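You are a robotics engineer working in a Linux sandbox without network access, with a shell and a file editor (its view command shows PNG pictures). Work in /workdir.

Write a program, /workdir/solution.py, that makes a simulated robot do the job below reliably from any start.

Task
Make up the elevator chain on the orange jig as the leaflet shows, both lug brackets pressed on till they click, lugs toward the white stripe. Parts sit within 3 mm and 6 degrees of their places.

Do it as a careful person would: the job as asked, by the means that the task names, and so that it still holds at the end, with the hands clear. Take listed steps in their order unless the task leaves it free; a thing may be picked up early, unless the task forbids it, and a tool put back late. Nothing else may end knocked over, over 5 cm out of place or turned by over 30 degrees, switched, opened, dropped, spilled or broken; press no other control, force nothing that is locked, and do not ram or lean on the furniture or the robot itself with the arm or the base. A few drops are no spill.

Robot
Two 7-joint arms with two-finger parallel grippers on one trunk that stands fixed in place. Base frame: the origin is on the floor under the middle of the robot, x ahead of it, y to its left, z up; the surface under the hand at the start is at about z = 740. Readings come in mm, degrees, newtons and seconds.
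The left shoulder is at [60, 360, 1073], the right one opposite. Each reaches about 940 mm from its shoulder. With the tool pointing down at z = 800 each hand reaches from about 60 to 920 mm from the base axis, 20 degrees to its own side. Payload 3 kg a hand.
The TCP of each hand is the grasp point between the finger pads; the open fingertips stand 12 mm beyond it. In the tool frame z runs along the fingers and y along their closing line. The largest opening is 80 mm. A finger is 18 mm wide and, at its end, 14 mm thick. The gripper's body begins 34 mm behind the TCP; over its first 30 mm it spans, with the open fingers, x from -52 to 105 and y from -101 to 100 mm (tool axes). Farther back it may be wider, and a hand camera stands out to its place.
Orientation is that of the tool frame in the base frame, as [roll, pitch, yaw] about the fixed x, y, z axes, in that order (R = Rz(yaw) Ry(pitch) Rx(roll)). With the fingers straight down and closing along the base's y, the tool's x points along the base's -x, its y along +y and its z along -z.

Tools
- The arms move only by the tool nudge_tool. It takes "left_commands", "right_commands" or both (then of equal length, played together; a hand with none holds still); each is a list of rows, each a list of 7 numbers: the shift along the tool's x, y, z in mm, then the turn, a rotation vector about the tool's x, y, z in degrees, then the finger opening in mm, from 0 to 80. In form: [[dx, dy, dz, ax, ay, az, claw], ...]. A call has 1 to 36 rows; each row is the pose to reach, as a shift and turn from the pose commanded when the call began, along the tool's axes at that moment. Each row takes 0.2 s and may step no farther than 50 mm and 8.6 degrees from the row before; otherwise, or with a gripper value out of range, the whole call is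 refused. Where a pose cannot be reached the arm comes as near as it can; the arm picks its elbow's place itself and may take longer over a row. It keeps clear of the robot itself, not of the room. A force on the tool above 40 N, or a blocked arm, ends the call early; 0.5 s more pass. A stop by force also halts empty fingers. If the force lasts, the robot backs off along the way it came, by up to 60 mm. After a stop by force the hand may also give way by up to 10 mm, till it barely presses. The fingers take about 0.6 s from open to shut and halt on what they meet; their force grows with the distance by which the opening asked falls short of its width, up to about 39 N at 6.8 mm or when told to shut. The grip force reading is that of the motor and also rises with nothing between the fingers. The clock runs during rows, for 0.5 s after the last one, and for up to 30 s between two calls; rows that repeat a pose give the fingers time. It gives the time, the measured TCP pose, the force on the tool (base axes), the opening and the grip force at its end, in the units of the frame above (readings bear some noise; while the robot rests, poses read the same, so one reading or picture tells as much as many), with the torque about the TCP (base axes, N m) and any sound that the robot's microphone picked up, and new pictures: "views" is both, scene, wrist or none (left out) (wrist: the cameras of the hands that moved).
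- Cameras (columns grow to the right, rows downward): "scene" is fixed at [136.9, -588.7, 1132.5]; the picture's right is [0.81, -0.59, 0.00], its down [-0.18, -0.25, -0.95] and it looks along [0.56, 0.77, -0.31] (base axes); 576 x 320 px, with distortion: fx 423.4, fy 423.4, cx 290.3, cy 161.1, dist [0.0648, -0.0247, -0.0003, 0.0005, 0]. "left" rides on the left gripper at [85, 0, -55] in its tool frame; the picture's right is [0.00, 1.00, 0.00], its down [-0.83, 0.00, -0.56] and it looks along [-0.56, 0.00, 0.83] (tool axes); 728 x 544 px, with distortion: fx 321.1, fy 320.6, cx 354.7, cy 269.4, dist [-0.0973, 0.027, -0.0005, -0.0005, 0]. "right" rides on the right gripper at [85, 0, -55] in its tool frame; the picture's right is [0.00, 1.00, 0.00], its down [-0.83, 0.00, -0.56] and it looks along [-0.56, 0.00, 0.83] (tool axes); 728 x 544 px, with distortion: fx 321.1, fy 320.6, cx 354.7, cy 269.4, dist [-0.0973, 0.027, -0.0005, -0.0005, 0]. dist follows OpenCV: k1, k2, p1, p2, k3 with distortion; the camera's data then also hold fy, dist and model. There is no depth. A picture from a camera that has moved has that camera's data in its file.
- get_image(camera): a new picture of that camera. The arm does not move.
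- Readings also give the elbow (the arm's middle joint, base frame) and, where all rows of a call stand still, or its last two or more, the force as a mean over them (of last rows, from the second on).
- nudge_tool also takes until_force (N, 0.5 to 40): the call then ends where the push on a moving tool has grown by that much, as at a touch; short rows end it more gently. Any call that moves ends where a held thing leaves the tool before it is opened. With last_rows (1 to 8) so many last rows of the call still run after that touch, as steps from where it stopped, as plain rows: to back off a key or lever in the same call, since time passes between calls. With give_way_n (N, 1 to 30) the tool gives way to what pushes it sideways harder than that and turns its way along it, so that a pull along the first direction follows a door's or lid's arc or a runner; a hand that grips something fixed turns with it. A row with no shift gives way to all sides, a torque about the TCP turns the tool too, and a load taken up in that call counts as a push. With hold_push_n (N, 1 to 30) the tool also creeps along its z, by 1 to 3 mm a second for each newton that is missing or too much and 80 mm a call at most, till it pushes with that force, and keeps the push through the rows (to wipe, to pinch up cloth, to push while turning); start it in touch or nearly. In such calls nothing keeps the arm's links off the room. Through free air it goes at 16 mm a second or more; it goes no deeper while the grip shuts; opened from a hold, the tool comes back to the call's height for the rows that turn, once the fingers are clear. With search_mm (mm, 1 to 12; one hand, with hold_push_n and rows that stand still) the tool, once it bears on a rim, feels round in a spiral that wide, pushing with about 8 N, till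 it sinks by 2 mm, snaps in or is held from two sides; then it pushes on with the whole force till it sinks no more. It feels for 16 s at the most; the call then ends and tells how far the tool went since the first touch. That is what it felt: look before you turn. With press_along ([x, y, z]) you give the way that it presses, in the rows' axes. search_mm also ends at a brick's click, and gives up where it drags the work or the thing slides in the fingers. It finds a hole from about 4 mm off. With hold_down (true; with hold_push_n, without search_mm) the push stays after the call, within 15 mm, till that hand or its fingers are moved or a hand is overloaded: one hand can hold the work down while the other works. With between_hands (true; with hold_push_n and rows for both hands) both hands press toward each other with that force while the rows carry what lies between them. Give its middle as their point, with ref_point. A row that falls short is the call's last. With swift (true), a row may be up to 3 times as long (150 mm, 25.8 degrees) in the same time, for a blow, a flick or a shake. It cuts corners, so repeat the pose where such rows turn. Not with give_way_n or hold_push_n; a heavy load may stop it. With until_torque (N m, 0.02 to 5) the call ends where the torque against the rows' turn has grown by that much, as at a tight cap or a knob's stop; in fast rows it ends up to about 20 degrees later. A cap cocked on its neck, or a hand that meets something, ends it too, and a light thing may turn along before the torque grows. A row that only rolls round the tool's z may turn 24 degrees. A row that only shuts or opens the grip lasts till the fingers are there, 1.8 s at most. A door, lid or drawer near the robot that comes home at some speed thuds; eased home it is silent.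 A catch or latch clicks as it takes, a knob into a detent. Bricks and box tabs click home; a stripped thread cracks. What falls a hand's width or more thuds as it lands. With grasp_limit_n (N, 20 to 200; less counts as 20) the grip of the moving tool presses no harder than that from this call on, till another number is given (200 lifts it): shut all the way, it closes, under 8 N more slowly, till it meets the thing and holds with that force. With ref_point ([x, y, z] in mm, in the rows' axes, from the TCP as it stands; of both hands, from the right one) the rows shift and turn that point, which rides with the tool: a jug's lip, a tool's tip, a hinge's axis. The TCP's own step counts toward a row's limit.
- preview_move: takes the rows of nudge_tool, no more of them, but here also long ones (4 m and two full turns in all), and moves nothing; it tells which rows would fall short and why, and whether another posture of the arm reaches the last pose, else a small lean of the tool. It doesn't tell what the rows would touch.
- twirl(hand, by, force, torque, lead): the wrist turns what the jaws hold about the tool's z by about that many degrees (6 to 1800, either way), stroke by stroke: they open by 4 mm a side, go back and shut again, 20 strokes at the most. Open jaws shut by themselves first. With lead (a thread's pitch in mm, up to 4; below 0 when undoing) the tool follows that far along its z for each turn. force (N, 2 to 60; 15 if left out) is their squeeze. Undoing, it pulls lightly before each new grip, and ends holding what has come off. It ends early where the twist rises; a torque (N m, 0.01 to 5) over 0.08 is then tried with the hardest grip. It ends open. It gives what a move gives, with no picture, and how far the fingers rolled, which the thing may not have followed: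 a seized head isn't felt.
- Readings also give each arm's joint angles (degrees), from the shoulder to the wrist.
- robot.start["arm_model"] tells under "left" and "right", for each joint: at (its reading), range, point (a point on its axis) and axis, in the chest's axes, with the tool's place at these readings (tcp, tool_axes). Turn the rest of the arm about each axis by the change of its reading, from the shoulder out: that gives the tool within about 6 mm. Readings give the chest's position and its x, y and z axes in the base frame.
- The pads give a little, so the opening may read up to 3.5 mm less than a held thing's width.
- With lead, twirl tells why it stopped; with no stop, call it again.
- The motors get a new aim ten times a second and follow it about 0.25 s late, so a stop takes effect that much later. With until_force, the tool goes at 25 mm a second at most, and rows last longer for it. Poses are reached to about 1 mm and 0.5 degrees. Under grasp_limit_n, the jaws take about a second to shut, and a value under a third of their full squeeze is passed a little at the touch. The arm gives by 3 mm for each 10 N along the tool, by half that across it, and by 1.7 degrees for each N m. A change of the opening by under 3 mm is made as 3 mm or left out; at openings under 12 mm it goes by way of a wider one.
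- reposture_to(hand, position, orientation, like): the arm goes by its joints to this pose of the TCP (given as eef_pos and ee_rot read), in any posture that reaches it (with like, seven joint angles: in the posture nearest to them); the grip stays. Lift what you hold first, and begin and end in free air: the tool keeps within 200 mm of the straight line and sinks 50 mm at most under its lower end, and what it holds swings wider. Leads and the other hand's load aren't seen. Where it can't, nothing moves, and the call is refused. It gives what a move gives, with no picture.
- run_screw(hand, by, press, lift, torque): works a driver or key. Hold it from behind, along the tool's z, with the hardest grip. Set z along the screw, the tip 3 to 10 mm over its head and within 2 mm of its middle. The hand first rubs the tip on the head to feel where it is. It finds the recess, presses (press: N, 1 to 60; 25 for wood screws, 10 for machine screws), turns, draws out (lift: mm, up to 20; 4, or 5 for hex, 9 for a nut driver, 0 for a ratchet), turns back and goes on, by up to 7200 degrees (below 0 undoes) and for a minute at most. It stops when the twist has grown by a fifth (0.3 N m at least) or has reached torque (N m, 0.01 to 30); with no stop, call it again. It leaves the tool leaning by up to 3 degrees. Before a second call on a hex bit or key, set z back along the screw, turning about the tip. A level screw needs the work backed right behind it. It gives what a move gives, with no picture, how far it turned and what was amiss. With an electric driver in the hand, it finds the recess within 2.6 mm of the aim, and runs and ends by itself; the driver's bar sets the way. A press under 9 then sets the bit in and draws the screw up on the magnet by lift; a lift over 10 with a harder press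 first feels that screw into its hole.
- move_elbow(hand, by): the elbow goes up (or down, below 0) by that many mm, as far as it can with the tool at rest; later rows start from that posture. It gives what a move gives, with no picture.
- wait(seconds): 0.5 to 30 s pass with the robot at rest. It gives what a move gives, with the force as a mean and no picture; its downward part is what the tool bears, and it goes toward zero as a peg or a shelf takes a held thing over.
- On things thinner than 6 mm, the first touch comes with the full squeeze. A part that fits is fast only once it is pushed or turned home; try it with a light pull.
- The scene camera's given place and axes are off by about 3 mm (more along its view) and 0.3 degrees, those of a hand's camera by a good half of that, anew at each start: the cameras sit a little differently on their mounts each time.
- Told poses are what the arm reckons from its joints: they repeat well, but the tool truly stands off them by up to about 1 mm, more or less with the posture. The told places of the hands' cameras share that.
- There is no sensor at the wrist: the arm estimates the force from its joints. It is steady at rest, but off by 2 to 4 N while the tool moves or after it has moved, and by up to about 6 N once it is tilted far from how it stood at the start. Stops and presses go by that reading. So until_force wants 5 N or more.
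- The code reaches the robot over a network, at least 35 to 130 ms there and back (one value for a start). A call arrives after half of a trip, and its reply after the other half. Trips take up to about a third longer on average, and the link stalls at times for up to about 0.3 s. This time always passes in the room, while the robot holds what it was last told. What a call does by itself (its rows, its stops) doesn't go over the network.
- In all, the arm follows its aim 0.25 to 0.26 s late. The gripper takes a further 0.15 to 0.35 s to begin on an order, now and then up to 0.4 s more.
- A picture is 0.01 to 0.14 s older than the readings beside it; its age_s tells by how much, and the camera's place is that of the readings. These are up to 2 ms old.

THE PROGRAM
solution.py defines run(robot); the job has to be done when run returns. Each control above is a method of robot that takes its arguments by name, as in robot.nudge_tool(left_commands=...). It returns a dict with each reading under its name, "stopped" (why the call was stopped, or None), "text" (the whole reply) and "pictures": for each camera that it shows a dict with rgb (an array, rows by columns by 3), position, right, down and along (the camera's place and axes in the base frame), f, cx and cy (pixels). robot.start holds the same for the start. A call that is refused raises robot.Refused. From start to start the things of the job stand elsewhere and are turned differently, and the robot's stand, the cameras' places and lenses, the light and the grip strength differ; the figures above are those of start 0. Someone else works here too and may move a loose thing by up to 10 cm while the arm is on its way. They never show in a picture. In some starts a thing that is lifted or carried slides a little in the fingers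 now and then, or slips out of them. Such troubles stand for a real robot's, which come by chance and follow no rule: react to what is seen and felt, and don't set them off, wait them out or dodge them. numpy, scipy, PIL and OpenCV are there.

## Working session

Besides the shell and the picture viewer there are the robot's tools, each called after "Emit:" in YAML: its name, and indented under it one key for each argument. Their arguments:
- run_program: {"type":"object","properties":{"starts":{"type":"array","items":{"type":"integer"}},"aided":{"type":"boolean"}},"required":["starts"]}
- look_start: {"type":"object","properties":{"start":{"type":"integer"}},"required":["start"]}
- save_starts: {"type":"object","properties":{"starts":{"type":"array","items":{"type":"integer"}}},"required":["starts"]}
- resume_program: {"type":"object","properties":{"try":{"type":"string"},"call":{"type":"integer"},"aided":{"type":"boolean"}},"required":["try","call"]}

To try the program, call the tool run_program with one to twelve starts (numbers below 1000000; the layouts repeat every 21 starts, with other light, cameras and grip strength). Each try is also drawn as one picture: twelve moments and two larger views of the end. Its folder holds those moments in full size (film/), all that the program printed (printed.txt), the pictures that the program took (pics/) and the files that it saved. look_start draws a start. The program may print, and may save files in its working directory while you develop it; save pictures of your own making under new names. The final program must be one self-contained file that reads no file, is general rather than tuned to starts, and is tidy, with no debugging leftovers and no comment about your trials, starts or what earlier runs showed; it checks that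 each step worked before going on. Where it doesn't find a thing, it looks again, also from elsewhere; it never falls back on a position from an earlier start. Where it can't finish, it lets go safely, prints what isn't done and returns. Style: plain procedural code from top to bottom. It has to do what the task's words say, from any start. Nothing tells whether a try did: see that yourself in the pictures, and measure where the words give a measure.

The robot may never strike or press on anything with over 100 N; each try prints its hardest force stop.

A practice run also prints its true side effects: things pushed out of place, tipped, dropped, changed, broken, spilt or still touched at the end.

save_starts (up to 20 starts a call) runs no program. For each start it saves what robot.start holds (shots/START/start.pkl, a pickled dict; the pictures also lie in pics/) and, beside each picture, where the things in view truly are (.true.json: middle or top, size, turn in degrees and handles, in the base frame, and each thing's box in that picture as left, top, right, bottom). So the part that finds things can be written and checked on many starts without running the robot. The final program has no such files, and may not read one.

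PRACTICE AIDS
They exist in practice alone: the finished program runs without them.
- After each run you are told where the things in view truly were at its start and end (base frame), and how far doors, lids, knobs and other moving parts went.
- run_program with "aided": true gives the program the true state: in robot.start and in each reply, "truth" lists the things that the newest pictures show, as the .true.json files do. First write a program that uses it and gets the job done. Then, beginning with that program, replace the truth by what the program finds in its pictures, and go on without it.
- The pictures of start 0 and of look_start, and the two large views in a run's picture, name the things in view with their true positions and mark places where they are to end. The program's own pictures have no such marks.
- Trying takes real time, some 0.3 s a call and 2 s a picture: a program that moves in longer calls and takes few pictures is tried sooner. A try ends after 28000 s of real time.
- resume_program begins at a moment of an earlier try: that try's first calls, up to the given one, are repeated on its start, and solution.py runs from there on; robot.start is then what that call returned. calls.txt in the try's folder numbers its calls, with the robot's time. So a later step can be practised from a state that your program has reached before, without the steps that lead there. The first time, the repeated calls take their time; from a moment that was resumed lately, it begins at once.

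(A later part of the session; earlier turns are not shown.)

Emit:
run_program:
  starts: [0,1,3,4,5,8,9,10,11,12,13,15]
  aided: true

```text
start 0: the program ran to its end; ended at 714 s after 425 calls; force stops 0; side effects: none; picture: runs/009_start0/film.png
truly, at the start (base frame, mm): pin link middle [816.0, 469.0, 764.0], turned 0.0 degrees; pin link middle [855.0, 215.0, 773.0], turned -41.0 degrees; bush link middle [571.0, 362.0, 768.0], turned -128.0 degrees; inner sidebar middle [704.0, -180.0, 768.0], turned -90.0 degrees; bush link middle [698.0, 462.0, 765.0], turned -49.0 degrees; inner sidebar middle [648.0, -180.0, 768.0], turned -90.0 degrees; bush link middle [544.0, 38.0, 754.0], turned 93.0 degrees; inner sidebar middle [690.0, -50.0, 768.0], turned -90.0 degrees; chain roller middle [855.0, 94.0, 763.0], turned 143.0 degrees; chain roller middle [551.0, 185.0, 757.0], turned 102.0 degrees; chain roller middle [699.0, 249.0, 763.0], turned -61.0 degrees; chain roller middle [845.0, -40.0, 763.0], turned 95.0 degrees; chain roller middle [554.0, -118.0, 758.0], turned 103.0 degrees; chain roller middle [602.0, -35.0, 763.0], turned 119.0 degrees; lug bracket middle [825.0, -180.0, 781.0], turned -90.0 degrees; lug bracket middle [763.0, -180.0, 781.0], turned -90.0 degrees
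truly, at the end (base frame, mm): pin link middle [772.0, 153.0, 785.0], turned -90.0 degrees; pin link middle [772.0, 25.0, 785.0], turned -90.0 degrees; bush link middle [772.0, 89.0, 784.0], turned 90.0 degrees; inner sidebar middle [772.0, -38.0, 795.0], turned -90.0 degrees; bush link middle [772.0, 216.0, 784.0], turned -89.0 degrees; inner sidebar middle [772.0, 88.0, 795.0], turned -90.0 degrees; bush link middle [772.0, -38.0, 784.0], turned -91.0 degrees; inner sidebar middle [771.0, 216.0, 795.0], turned -89.0 degrees; chain roller middle [772.0, 120.0, 783.0], turned 175.0 degrees; chain roller middle [772.0, 184.0, 783.0], turned 150.0 degrees; chain roller middle [771.0, 248.0, 783.0], turned 65.0 degrees; chain roller middle [773.0, -6.0, 783.0], turned 95.0 degrees; chain roller middle [772.0, -70.0, 783.0], turned -121.0 degrees; chain roller middle [772.0, 57.0, 783.0], turned 75.0 degrees; lug bracket middle [772.0, 25.0, 813.0], turned -89.0 degrees; lug bracket middle [772.0, 153.0, 813.0], turned -90.0 degrees
The chain is made up.

start 1: the program ran to its end; ended at 776 s after 295 calls; force stops 0; side effects: none; picture: runs/009_start1/film.png
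truly, at the start (base frame, mm): pin link middle [576.0, 269.0, 773.0], turned 43.0 degrees; pin link middle [763.0, 210.0, 773.0], turned -90.0 degrees; bush link middle [883.0, 31.0, 765.0], turned -115.0 degrees; inner sidebar middle [704.0, -330.0, 768.0], turned -90.0 degrees; bush link middle [706.0, 299.0, 768.0], turned 5.0 degrees; inner sidebar middle [648.0, -330.0, 768.0], turned -90.0 degrees; bush link middle [568.0, 42.0, 768.0], turned -93.0 degrees; inner sidebar middle [690.0, -200.0, 768.0], turned -90.0 degrees; chain roller middle [858.0, 238.0, 763.0], turned 139.0 degrees; chain roller middle [545.0, -143.0, 756.0], turned 115.0 degrees; chain roller middle [634.0, 69.0, 763.0], turned -105.0 degrees; chain roller middle [849.0, -113.0, 763.0], turned -32.0 degrees; chain roller middle [620.0, -165.0, 763.0], turned -90.0 degrees; chain roller middle [569.0, -247.0, 763.0], turned -177.0 degrees; lug bracket middle [825.0, -330.0, 781.0], turned -90.0 degrees; lug bracket middle [763.0, -330.0, 781.0], turned -90.0 degrees
truly, at the end (base frame, mm): pin link middle [769.0, 3.0, 785.0], turned 89.0 degrees; pin link middle [769.0, -124.0, 785.0], turned 92.0 degrees; bush link middle [768.0, -61.0, 784.0], turned -90.0 degrees; inner sidebar middle [704.0, -330.0, 768.0], turned -90.0 degrees; bush link middle [770.0, 66.0, 784.0], turned -90.0 degrees; inner sidebar middle [648.0, -330.0, 768.0], turned -90.0 degrees; bush link middle [720.0, -67.0, 767.0], turned -90.0 degrees; inner sidebar middle [690.0, -200.0, 768.0], turned -90.0 degrees; chain roller middle [858.0, 238.0, 763.0], turned 139.0 degrees; chain roller middle [545.0, -143.0, 756.0], turned 115.0 degrees; chain roller middle [634.0, 69.0, 763.0], turned -105.0 degrees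; chain roller middle [849.0, -113.0, 763.0], turned -32.0 degrees; chain roller middle [620.0, -165.0, 763.0], turned -90.0 degrees; chain roller middle [569.0, -247.0, 763.0], turned -177.0 degrees; lug bracket middle [825.0, -330.0, 781.0], turned -90.0 degrees; lug bracket middle [763.0, -330.0, 781.0], turned -90.0 degrees
Not done: a bush link could not be found or reached

start 3: the program ran to its end; ended at 880 s after 499 calls; force stops 1, the hardest at 42 N; side effects: none; picture: runs/009_start3/film.png
truly, at the start (base frame, mm): pin link middle [890.0, 206.0, 769.0], turned -62.0 degrees; pin link middle [763.0, 310.0, 773.0], turned -90.0 degrees; bush link middle [874.0, 376.0, 768.0], turned 165.0 degrees; inner sidebar middle [704.0, -230.0, 768.0], turned -90.0 degrees; bush link middle [718.0, 415.0, 760.0], turned 180.0 degrees; inner sidebar middle [648.0, -230.0, 768.0], turned -90.0 degrees; bush link middle [659.0, 149.0, 768.0], turned 7.0 degrees; inner sidebar middle [690.0, -100.0, 768.0], turned -90.0 degrees; chain roller middle [620.0, 215.0, 763.0], turned -90.0 degrees; chain roller middle [554.0, 161.0, 758.0], turned 130.0 degrees; chain roller middle [554.0, 294.0, 758.0], turned -114.0 degrees; chain roller middle [620.0, 5.0, 763.0], turned -90.0 degrees; chain roller middle [555.0, -111.0, 758.0], turned 18.0 degrees; chain roller middle [842.0, 40.0, 763.0], turned 77.0 degrees; lug bracket middle [825.0, -230.0, 781.0], turned -90.0 degrees; lug bracket middle [763.0, -230.0, 781.0], turned -90.0 degrees
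truly, at the end (base frame, mm): pin link middle [772.0, -23.0, 785.0], turned -90.0 degrees; pin link middle [772.0, 104.0, 785.0], turned -90.0 degrees; bush link middle [772.0, 167.0, 784.0], turned 91.0 degrees; inner sidebar middle [772.0, -86.0, 795.0], turned -90.0 degrees; bush link middle [772.0, 40.0, 784.0], turned 90.0 degrees; inner sidebar middle [772.0, 40.0, 795.0], turned -90.0 degrees; bush link middle [772.0, -86.0, 784.0], turned 90.0 degrees; inner sidebar middle [772.0, 167.0, 795.0], turned -89.0 degrees; chain roller middle [772.0, 135.0, 783.0], turned 106.0 degrees; chain roller middle [772.0, 72.0, 783.0], turned -16.0 degrees; chain roller middle [771.0, 199.0, 783.0], turned -73.0 degrees; chain roller middle [772.0, -55.0, 783.0], turned 93.0 degrees; chain roller middle [772.0, -118.0, 783.0], turned 119.0 degrees; chain roller middle [772.0, 8.0, 783.0], turned 78.0 degrees; lug bracket middle [772.0, -23.0, 813.0], turned -90.0 degrees; lug bracket middle [772.0, 104.0, 813.0], turned -90.0 degrees
The chain is made up.

start 4: the program ran to its end; ended at 684 s after 262 calls; force stops 0; side effects: none; picture: runs/009_start4/film.png
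truly, at the start (base frame, mm): pin link middle [825.0, 360.0, 773.0], turned -90.0 degrees; pin link middle [900.0, 410.0, 767.0], turned 122.0 degrees; bush link middle [698.0, 461.0, 764.0], turned 153.0 degrees; inner sidebar middle [704.0, -180.0, 768.0], turned -90.0 degrees; bush link middle [550.0, 314.0, 760.0], turned 90.0 degrees; inner sidebar middle [648.0, -180.0, 768.0], turned -90.0 degrees; bush link middle [863.0, 77.0, 768.0], turned -155.0 degrees; inner sidebar middle [690.0, -50.0, 768.0], turned -90.0 degrees; chain roller middle [683.0, 222.0, 763.0], turned -38.0 degrees; chain roller middle [553.0, 161.0, 758.0], turned -102.0 degrees; chain roller middle [548.0, 44.0, 756.0], turned 162.0 degrees; chain roller middle [856.0, 274.0, 763.0], turned 90.0 degrees; chain roller middle [627.0, -72.0, 763.0], turned 129.0 degrees; chain roller middle [593.0, -147.0, 763.0], turned 169.0 degrees; lug bracket middle [825.0, -180.0, 781.0], turned -90.0 degrees; lug bracket middle [763.0, -180.0, 781.0], turned -90.0 degrees
truly, at the end (base frame, mm): pin link middle [771.0, 26.0, 785.0], turned -90.0 degrees; pin link middle [771.0, 153.0, 785.0], turned 90.0 degrees; bush link middle [830.0, 217.0, 765.0], turned 107.0 degrees; inner sidebar middle [704.0, -180.0, 768.0], turned -90.0 degrees; bush link middle [771.0, 216.0, 784.0], turned -90.0 degrees; inner sidebar middle [648.0, -180.0, 768.0], turned -90.0 degrees; bush link middle [771.0, 89.0, 784.0], turned 91.0 degrees; inner sidebar middle [690.0, -50.0, 768.0], turned -90.0 degrees; chain roller middle [683.0, 222.0, 763.0], turned -38.0 degrees; chain roller middle [553.0, 161.0, 758.0], turned -102.0 degrees; chain roller middle [548.0, 44.0, 756.0], turned 162.0 degrees; chain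 roller middle [856.0, 274.0, 763.0], turned 90.0 degrees; chain roller middle [627.0, -72.0, 763.0], turned 129.0 degrees; chain roller middle [593.0, -147.0, 763.0], turned 169.0 degrees; lug bracket middle [825.0, -180.0, 781.0], turned -90.0 degrees; lug bracket middle [763.0, -180.0, 781.0], turned -90.0 degrees
Not done: a bush link could not be put in its place

start 5: the program ran to its end; ended at 485 s after 219 calls; force stops 1, the hardest at 40 N; side effects: none; picture: runs/009_start5/film.png
truly, at the start (base frame, mm): pin link middle [838.0, 455.0, 773.0], turned 120.0 degrees; pin link middle [763.0, 410.0, 773.0], turned -90.0 degrees; bush link middle [611.0, 313.0, 768.0], turned 14.0 degrees; inner sidebar middle [704.0, -130.0, 768.0], turned -90.0 degrees; bush link middle [868.0, 182.0, 768.0], turned -31.0 degrees; inner sidebar middle [648.0, -130.0, 768.0], turned -90.0 degrees; bush link middle [869.0, 265.0, 768.0], turned -23.0 degrees; inner sidebar middle [690.0, 0.0, 768.0], turned -90.0 degrees; chain roller middle [544.0, 231.0, 749.0], turned 126.0 degrees; chain roller middle [556.0, 21.0, 759.0], turned -79.0 degrees; chain roller middle [546.0, 100.0, 749.0], turned -45.0 degrees; chain roller middle [865.0, 75.0, 763.0], turned 170.0 degrees; chain roller middle [620.0, 35.0, 763.0], turned -90.0 degrees; chain roller middle [592.0, -97.0, 763.0], turned -59.0 degrees; lug bracket middle [825.0, -130.0, 781.0], turned -90.0 degrees; lug bracket middle [763.0, -130.0, 781.0], turned -90.0 degrees
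truly, at the end (base frame, mm): pin link middle [770.0, 202.0, 785.0], turned 90.0 degrees; pin link middle [769.0, 75.0, 785.0], turned -91.0 degrees; bush link middle [770.0, 139.0, 784.0], turned 89.0 degrees; inner sidebar middle [704.0, -130.0, 768.0], turned -90.0 degrees; bush link middle [649.0, 108.0, 768.0], turned -5.0 degrees; inner sidebar middle [648.0, -130.0, 768.0], turned -90.0 degrees; bush link middle [770.0, 266.0, 784.0], turned -90.0 degrees; inner sidebar middle [690.0, 0.0, 768.0], turned -90.0 degrees; chain roller middle [544.0, 231.0, 749.0], turned 126.0 degrees; chain roller middle [556.0, 21.0, 759.0], turned -78.0 degrees; chain roller middle [546.0, 100.0, 749.0], turned -45.0 degrees; chain roller middle [865.0, 75.0, 763.0], turned 170.0 degrees; chain roller middle [620.0, 35.0, 763.0], turned -90.0 degrees; chain roller middle [592.0, -97.0, 763.0], turned -59.0 degrees; lug bracket middle [825.0, -130.0, 781.0], turned -90.0 degrees; lug bracket middle [763.0, -130.0, 781.0], turned -90.0 degrees
Not done: a bush link could not be put in its place

start 8: the program ran to its end; ended at 1022 s after 401 calls; force stops 0; side effects: none; picture: runs/009_start8/film.png
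truly, at the start (base frame, mm): pin link middle [864.0, 324.0, 773.0], turned 15.0 degrees; pin link middle [862.0, 137.0, 773.0], turned 6.0 degrees; bush link middle [727.0, 348.0, 768.0], turned -146.0 degrees; inner sidebar middle [704.0, -280.0, 768.0], turned -90.0 degrees; bush link middle [652.0, 260.0, 768.0], turned -90.0 degrees; inner sidebar middle [648.0, -280.0, 768.0], turned -90.0 degrees; bush link middle [550.0, 291.0, 760.0], turned 90.0 degrees; inner sidebar middle [690.0, -150.0, 768.0], turned -90.0 degrees; chain roller middle [556.0, 18.0, 759.0], turned -78.0 degrees; chain roller middle [542.0, 95.0, 749.0], turned -53.0 degrees; chain roller middle [557.0, -174.0, 759.0], turned -18.0 degrees; chain roller middle [865.0, 44.0, 763.0], turned -84.0 degrees; chain roller middle [840.0, -135.0, 763.0], turned -49.0 degrees; chain roller middle [549.0, -264.0, 757.0], turned -140.0 degrees; lug bracket middle [825.0, -280.0, 781.0], turned -90.0 degrees; lug bracket middle [763.0, -280.0, 781.0], turned -90.0 degrees
truly, at the end (base frame, mm): pin link middle [769.0, 53.0, 785.0], turned -89.0 degrees; pin link middle [770.0, -74.0, 785.0], turned -92.0 degrees; bush link middle [769.0, 117.0, 784.0], turned -91.0 degrees; inner sidebar middle [704.0, -280.0, 768.0], turned -90.0 degrees; bush link middle [770.0, -137.0, 784.0], turned -89.0 degrees; inner sidebar middle [648.0, -280.0, 768.0], turned -90.0 degrees; bush link middle [770.0, -11.0, 784.0], turned -89.0 degrees; inner sidebar middle [690.0, -150.0, 768.0], turned -90.0 degrees; chain roller middle [620.0, 0.0, 763.0], turned 165.0 degrees; chain roller middle [769.0, 148.0, 783.0], turned 141.0 degrees; chain roller middle [556.0, -174.0, 759.0], turned -19.0 degrees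; chain roller middle [769.0, 85.0, 783.0], turned -42.0 degrees; chain roller middle [840.0, -135.0, 763.0], turned -49.0 degrees; chain roller middle [549.0, -264.0, 757.0], turned -140.0 degrees; lug bracket middle [825.0, -280.0, 781.0], turned -90.0 degrees; lug bracket middle [763.0, -280.0, 781.0], turned -90.0 degrees
Not done: a roller could not be put in its place

start 9: the program ran to its end; ended at 675 s after 289 calls; force stops 0; side effects: pressed on wally- with the arm or base; picture: runs/009_start9/film.png
truly, at the start (base frame, mm): pin link middle [816.0, 244.0, 773.0], turned -91.0 degrees; pin link middle [894.0, 182.0, 768.0], turned 56.0 degrees; bush link middle [854.0, 50.0, 768.0], turned -111.0 degrees; inner sidebar middle [704.0, -330.0, 768.0], turned -90.0 degrees; bush link middle [667.0, 295.0, 768.0], turned -158.0 degrees; inner sidebar middle [648.0, -330.0, 768.0], turned -90.0 degrees; bush link middle [690.0, 80.0, 768.0], turned -90.0 degrees; inner sidebar middle [690.0, -200.0, 768.0], turned -90.0 degrees; chain roller middle [620.0, 91.0, 763.0], turned 4.0 degrees; chain roller middle [578.0, 259.0, 763.0], turned 166.0 degrees; chain roller middle [542.0, -207.0, 749.0], turned 7.0 degrees; chain roller middle [582.0, -276.0, 763.0], turned -165.0 degrees; chain roller middle [549.0, -49.0, 757.0], turned 104.0 degrees; chain roller middle [553.0, 63.0, 758.0], turned -123.0 degrees; lug bracket middle [825.0, -330.0, 781.0], turned -90.0 degrees; lug bracket middle [763.0, -330.0, 781.0], turned -90.0 degrees
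truly, at the end (base frame, mm): pin link middle [770.0, 4.0, 785.0], turned -90.0 degrees; pin link middle [770.0, -123.0, 785.0], turned 90.0 degrees; bush link middle [854.0, 50.0, 768.0], turned -111.0 degrees; inner sidebar middle [704.0, -330.0, 768.0], turned -90.0 degrees; bush link middle [769.0, 67.0, 784.0], turned -90.0 degrees; inner sidebar middle [648.0, -330.0, 768.0], turned -90.0 degrees; bush link middle [770.0, -60.0, 784.0], turned -89.0 degrees; inner sidebar middle [690.0, -200.0, 768.0], turned -90.0 degrees; chain roller middle [620.0, 91.0, 763.0], turned 4.0 degrees; chain roller middle [578.0, 259.0, 763.0], turned 166.0 degrees; chain roller middle [542.0, -207.0, 749.0], turned 7.0 degrees; chain roller middle [582.0, -276.0, 763.0], turned -165.0 degrees; chain roller middle [549.0, -49.0, 757.0], turned 104.0 degrees; chain roller middle [553.0, 63.0, 758.0], turned -123.0 degrees; lug bracket middle [825.0, -330.0, 781.0], turned -90.0 degrees; lug bracket middle [763.0, -330.0, 781.0], turned -90.0 degrees
Not done: a bush link could not be put in its place

start 10: the program ran to its end; ended at 792 s after 433 calls; force stops 0; side effects: none; picture: runs/009_start10/film.png
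truly, at the start (base frame, mm): pin link middle [698.0, 366.0, 768.0], turned -159.0 degrees; pin link middle [895.0, 122.0, 759.0], turned -98.0 degrees; bush link middle [870.0, 221.0, 768.0], turned 178.0 degrees; inner sidebar middle [704.0, -280.0, 768.0], turned -90.0 degrees; bush link middle [835.0, 356.0, 766.0], turned 132.0 degrees; inner sidebar middle [648.0, -280.0, 768.0], turned -90.0 degrees; bush link middle [861.0, -2.0, 768.0], turned 99.0 degrees; inner sidebar middle [690.0, -150.0, 768.0], turned -90.0 degrees; chain roller middle [587.0, 151.0, 763.0], turned 72.0 degrees; chain roller middle [555.0, -155.0, 759.0], turned 76.0 degrees; chain roller middle [549.0, -78.0, 757.0], turned 173.0 degrees; chain roller middle [703.0, 153.0, 763.0], turned -177.0 degrees; chain roller middle [550.0, -13.0, 757.0], turned -23.0 degrees; chain roller middle [806.0, -381.0, 758.0], turned 111.0 degrees; lug bracket middle [825.0, -280.0, 781.0], turned -90.0 degrees; lug bracket middle [763.0, -280.0, 781.0], turned -90.0 degrees
truly, at the end (base frame, mm): pin link middle [772.0, 53.0, 785.0], turned 90.0 degrees; pin link middle [772.0, -73.0, 785.0], turned -90.0 degrees; bush link middle [772.0, -10.0, 784.0], turned 90.0 degrees; inner sidebar middle [772.0, -137.0, 795.0], turned -90.0 degrees; bush link middle [772.0, 116.0, 784.0], turned 91.0 degrees; inner sidebar middle [772.0, -10.0, 795.0], turned -90.0 degrees; bush link middle [772.0, -137.0, 784.0], turned 89.0 degrees; inner sidebar middle [772.0, 117.0, 795.0], turned -89.0 degrees; chain roller middle [772.0, 84.0, 783.0], turned -91.0 degrees; chain roller middle [772.0, -106.0, 783.0], turned -166.0 degrees; chain roller middle [773.0, -42.0, 783.0], turned 67.0 degrees; chain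 roller middle [772.0, 148.0, 783.0], turned -55.0 degrees; chain roller middle [773.0, 22.0, 783.0], turned 115.0 degrees; chain roller middle [771.0, -169.0, 783.0], turned -30.0 degrees; lug bracket middle [772.0, 53.0, 813.0], turned -90.0 degrees; lug bracket middle [772.0, -73.0, 813.0], turned -90.0 degrees
The chain is made up.

start 11: the program ran to its end; ended at 929 s after 404 calls; force stops 0; side effects: none; picture: runs/009_start11/film.png
truly, at the start (base frame, mm): pin link middle [825.0, 410.0, 773.0], turned -90.0 degrees; pin link middle [763.0, 410.0, 773.0], turned -90.0 degrees; bush link middle [813.0, 512.0, 764.0], turned 154.0 degrees; inner sidebar middle [704.0, -130.0, 768.0], turned -90.0 degrees; bush link middle [890.0, 296.0, 764.0], turned -52.0 degrees; inner sidebar middle [648.0, -130.0, 768.0], turned -90.0 degrees; bush link middle [690.0, 280.0, 768.0], turned -90.0 degrees; inner sidebar middle [690.0, 0.0, 768.0], turned -90.0 degrees; chain roller middle [588.0, 378.0, 763.0], turned 169.0 degrees; chain roller middle [621.0, 29.0, 763.0], turned 179.0 degrees; chain roller middle [544.0, 285.0, 749.0], turned 50.0 degrees; chain roller middle [885.0, 120.0, 758.0], turned 9.0 degrees; chain roller middle [557.0, 105.0, 760.0], turned 110.0 degrees; chain roller middle [839.0, -218.0, 763.0], turned 69.0 degrees; lug bracket middle [825.0, -130.0, 781.0], turned -90.0 degrees; lug bracket middle [763.0, -130.0, 781.0], turned -90.0 degrees
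truly, at the end (base frame, mm): pin link middle [769.0, 203.0, 785.0], turned -89.0 degrees; pin link middle [770.0, 76.0, 785.0], turned -91.0 degrees; bush link middle [769.0, 266.0, 784.0], turned -91.0 degrees; inner sidebar middle [704.0, -130.0, 768.0], turned -90.0 degrees; bush link middle [770.0, 139.0, 784.0], turned -89.0 degrees; inner sidebar middle [648.0, -130.0, 768.0], turned -90.0 degrees; bush link middle [770.0, 13.0, 784.0], turned -90.0 degrees; inner sidebar middle [690.0, 0.0, 768.0], turned -90.0 degrees; chain roller middle [770.0, 298.0, 783.0], turned -76.0 degrees; chain roller middle [621.0, 29.0, 763.0], turned 179.0 degrees; chain roller middle [768.0, 234.0, 783.0], turned -121.0 degrees; chain roller middle [599.0, -52.0, 763.0], turned 9.0 degrees; chain roller middle [600.0, 99.0, 763.0], turned 75.0 degrees; chain roller middle [839.0, -218.0, 763.0], turned 69.0 degrees; lug bracket middle [825.0, -130.0, 781.0], turned -90.0 degrees; lug bracket middle [763.0, -130.0, 781.0], turned -90.0 degrees
Not done: a roller could not be put in its place

start 12: the program ran to its end; ended at 824 s after 451 calls; force stops 0; side effects: none; picture: runs/009_start12/film.png
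truly, at the start (base frame, mm): pin link middle [852.0, 276.0, 773.0], turned -127.0 degrees; pin link middle [891.0, 105.0, 768.0], turned 113.0 degrees; bush link middle [640.0, 387.0, 768.0], turned -1.0 degrees; inner sidebar middle [704.0, -230.0, 768.0], turned -90.0 degrees; bush link middle [544.0, 229.0, 754.0], turned -92.0 degrees; inner sidebar middle [648.0, -230.0, 768.0], turned -90.0 degrees; bush link middle [546.0, 26.0, 754.0], turned 92.0 degrees; inner sidebar middle [690.0, -100.0, 768.0], turned -90.0 degrees; chain roller middle [573.0, 326.0, 763.0], turned 164.0 degrees; chain roller middle [686.0, 193.0, 763.0], turned 149.0 degrees; chain roller middle [857.0, -37.0, 763.0], turned 64.0 degrees; chain roller middle [546.0, -97.0, 756.0], turned 2.0 degrees; chain roller middle [556.0, -160.0, 759.0], turned 17.0 degrees; chain roller middle [755.0, -332.0, 758.0], turned 28.0 degrees; lug bracket middle [825.0, -230.0, 781.0], turned -90.0 degrees; lug bracket middle [763.0, -230.0, 781.0], turned -90.0 degrees
truly, at the end (base frame, mm): pin link middle [772.0, 103.0, 785.0], turned -90.0 degrees; pin link middle [772.0, -23.0, 785.0], turned -90.0 degrees; bush link middle [772.0, 167.0, 784.0], turned -89.0 degrees; inner sidebar middle [773.0, 40.0, 795.0], turned -90.0 degrees; bush link middle [772.0, 40.0, 784.0], turned 90.0 degrees; inner sidebar middle [772.0, -87.0, 795.0], turned -90.0 degrees; bush link middle [772.0, -87.0, 784.0], turned 90.0 degrees; inner sidebar middle [772.0, 167.0, 795.0], turned -89.0 degrees; chain roller middle [771.0, 199.0, 783.0], turned -77.0 degrees; chain roller middle [772.0, 135.0, 783.0], turned -94.0 degrees; chain roller middle [773.0, 72.0, 783.0], turned 65.0 degrees; chain roller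 middle [773.0, 8.0, 783.0], turned -149.0 degrees; chain roller middle [773.0, -55.0, 783.0], turned 149.0 degrees; chain roller middle [772.0, -119.0, 783.0], turned 59.0 degrees; lug bracket middle [772.0, 103.0, 813.0], turned -90.0 degrees; lug bracket middle [772.0, -23.0, 813.0], turned -90.0 degrees
The chain is made up.

start 13: the program ran to its end; ended at 934 s after 451 calls; force stops 0; side effects: none; picture: runs/009_start13/film.png
truly, at the start (base frame, mm): pin link middle [854.0, 266.0, 773.0], turned -138.0 degrees; pin link middle [844.0, 373.0, 773.0], turned 3.0 degrees; bush link middle [704.0, 310.0, 768.0], turned -90.0 degrees; inner sidebar middle [704.0, -230.0, 768.0], turned -90.0 degrees; bush link middle [637.0, 414.0, 760.0], turned 0.0 degrees; inner sidebar middle [648.0, -230.0, 768.0], turned -90.0 degrees; bush link middle [690.0, 180.0, 768.0], turned -90.0 degrees; inner sidebar middle [690.0, -100.0, 768.0], turned -90.0 degrees; chain roller middle [620.0, 215.0, 763.0], turned -90.0 degrees; chain roller middle [547.0, 290.0, 756.0], turned 62.0 degrees; chain roller middle [550.0, 152.0, 757.0], turned -130.0 degrees; chain roller middle [863.0, -14.0, 763.0], turned 166.0 degrees; chain roller middle [545.0, 19.0, 756.0], turned 2.0 degrees; chain roller middle [594.0, -270.0, 763.0], turned -69.0 degrees; lug bracket middle [825.0, -230.0, 781.0], turned -90.0 degrees; lug bracket middle [763.0, -230.0, 781.0], turned -90.0 degrees
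truly, at the end (base frame, mm): pin link middle [771.0, -23.0, 785.0], turned -88.0 degrees; pin link middle [771.0, 103.0, 785.0], turned 90.0 degrees; bush link middle [770.0, 40.0, 784.0], turned -92.0 degrees; inner sidebar middle [704.0, -230.0, 768.0], turned -90.0 degrees; bush link middle [771.0, 167.0, 784.0], turned -90.0 degrees; inner sidebar middle [648.0, -230.0, 768.0], turned -90.0 degrees; bush link middle [771.0, -87.0, 784.0], turned -91.0 degrees; inner sidebar middle [690.0, -100.0, 768.0], turned -90.0 degrees; chain roller middle [771.0, 135.0, 783.0], turned 26.0 degrees; chain roller middle [771.0, 199.0, 783.0], turned -47.0 degrees; chain roller middle [772.0, 72.0, 783.0], turned 89.0 degrees; chain roller middle [619.0, -2.0, 763.0], turned -116.0 degrees; chain roller middle [770.0, 9.0, 783.0], turned 151.0 degrees; chain roller middle [594.0, -270.0, 763.0], turned -69.0 degrees; lug bracket middle [825.0, -230.0, 781.0], turned -90.0 degrees; lug bracket middle [763.0, -230.0, 781.0], turned -90.0 degrees
Not done: a roller could not be put in its place

start 15: the program ran to its end; ended at 712 s after 397 calls; force stops 0; side effects: none; picture: runs/009_start15/film.png
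truly, at the start (base frame, mm): pin link middle [846.0, 486.0, 773.0], turned 99.0 degrees; pin link middle [763.0, 410.0, 773.0], turned -90.0 degrees; bush link middle [582.0, 386.0, 768.0], turned 59.0 degrees; inner sidebar middle [704.0, -130.0, 768.0], turned -90.0 degrees; bush link middle [828.0, 254.0, 768.0], turned 90.0 degrees; inner sidebar middle [648.0, -130.0, 768.0], turned -90.0 degrees; bush link middle [657.0, 492.0, 768.0], turned -12.0 degrees; inner sidebar middle [690.0, 0.0, 768.0], turned -90.0 degrees; chain roller middle [895.0, 235.0, 749.0], turned -110.0 degrees; chain roller middle [592.0, 264.0, 763.0], turned -123.0 degrees; chain roller middle [850.0, 400.0, 763.0], turned -78.0 degrees; chain roller middle [886.0, 107.0, 758.0], turned -16.0 degrees; chain roller middle [544.0, 186.0, 749.0], turned 174.0 degrees; chain roller middle [572.0, -60.0, 763.0], turned -60.0 degrees; lug bracket middle [825.0, -130.0, 781.0], turned -90.0 degrees; lug bracket middle [763.0, -130.0, 781.0], turned -90.0 degrees
truly, at the end (base frame, mm): pin link middle [771.0, 203.0, 785.0], turned 90.0 degrees; pin link middle [769.0, 76.0, 785.0], turned -91.0 degrees; bush link middle [770.0, 140.0, 784.0], turned -90.0 degrees; inner sidebar middle [704.0, -130.0, 768.0], turned -90.0 degrees; bush link middle [769.0, 12.0, 784.0], turned 90.0 degrees; inner sidebar middle [648.0, -130.0, 768.0], turned -90.0 degrees; bush link middle [770.0, 267.0, 784.0], turned -90.0 degrees; inner sidebar middle [690.0, 0.0, 768.0], turned -90.0 degrees; chain roller middle [770.0, 171.0, 783.0], turned -48.0 degrees; chain roller middle [771.0, 235.0, 783.0], turned -7.0 degrees; chain roller middle [770.0, 299.0, 783.0], turned -30.0 degrees; chain roller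 middle [769.0, 44.0, 783.0], turned 122.0 degrees; chain roller middle [771.0, 108.0, 783.0], turned 9.0 degrees; chain roller middle [769.0, -19.0, 783.0], turned 14.0 degrees; lug bracket middle [825.0, -130.0, 781.0], turned -90.0 degrees; lug bracket middle [763.0, -130.0, 781.0], turned -90.0 degrees
Not done: a sidebar could not be put in its place
```

```bash
cd /workdir; ls; ls runs | tail -20; wc -l src/*.py dev/rec.py; ls runs/009_start1 | head -30; wc -l runs/009_*/log.txt
```

```text
build.sh
dev
pics
runs
shots
solution.py
src
start0
tab.py
007_start18
007_start3
007_start4
007_start6
007_start8
007_start9
008_start19
008_start2
009_start0
009_start1
009_start10
009_start11
009_start12
009_start13
009_start15
009_start3
009_start4
009_start5
009_start8
009_start9
  254 src/a_geom.py
  123 src/b_edge.py
   65 src/c0_calib.py
  125 src/c1_find.py
  223 src/c2_plan.py
  131 src/d_move.py
  335 src/e_job.py
   32 dev/rec.py
 1288 total
c00.pkl
c01.pkl
c02.pkl
c03.pkl
c04.pkl
c05.pkl
c06.pkl
calls.txt
film
film.png
ground.npz
log.txt
pics
printed.txt
solution.py
v000.pkl
v001.pkl
v002.pkl
v003.pkl
v004.pkl
v005.pkl
v006.pkl
v007.pkl
v008.pkl
v009.pkl
v010.pkl
v011.pkl
v012.pkl
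v013.pkl
v014.pkl
   626 runs/009_start0/log.txt
   378 runs/009_start1/log.txt
   637 runs/009_start10/log.txt
   549 runs/009_start11/log.txt
   663 runs/009_start12/log.txt
   666 runs/009_start13/log.txt
   553 runs/009_start15/log.txt
   723 runs/009_start3/log.txt
   326 runs/009_start4/log.txt
   306 runs/009_start5/log.txt
   544 runs/009_start8/log.txt
   391 runs/009_start9/log.txt
  6362 total
```

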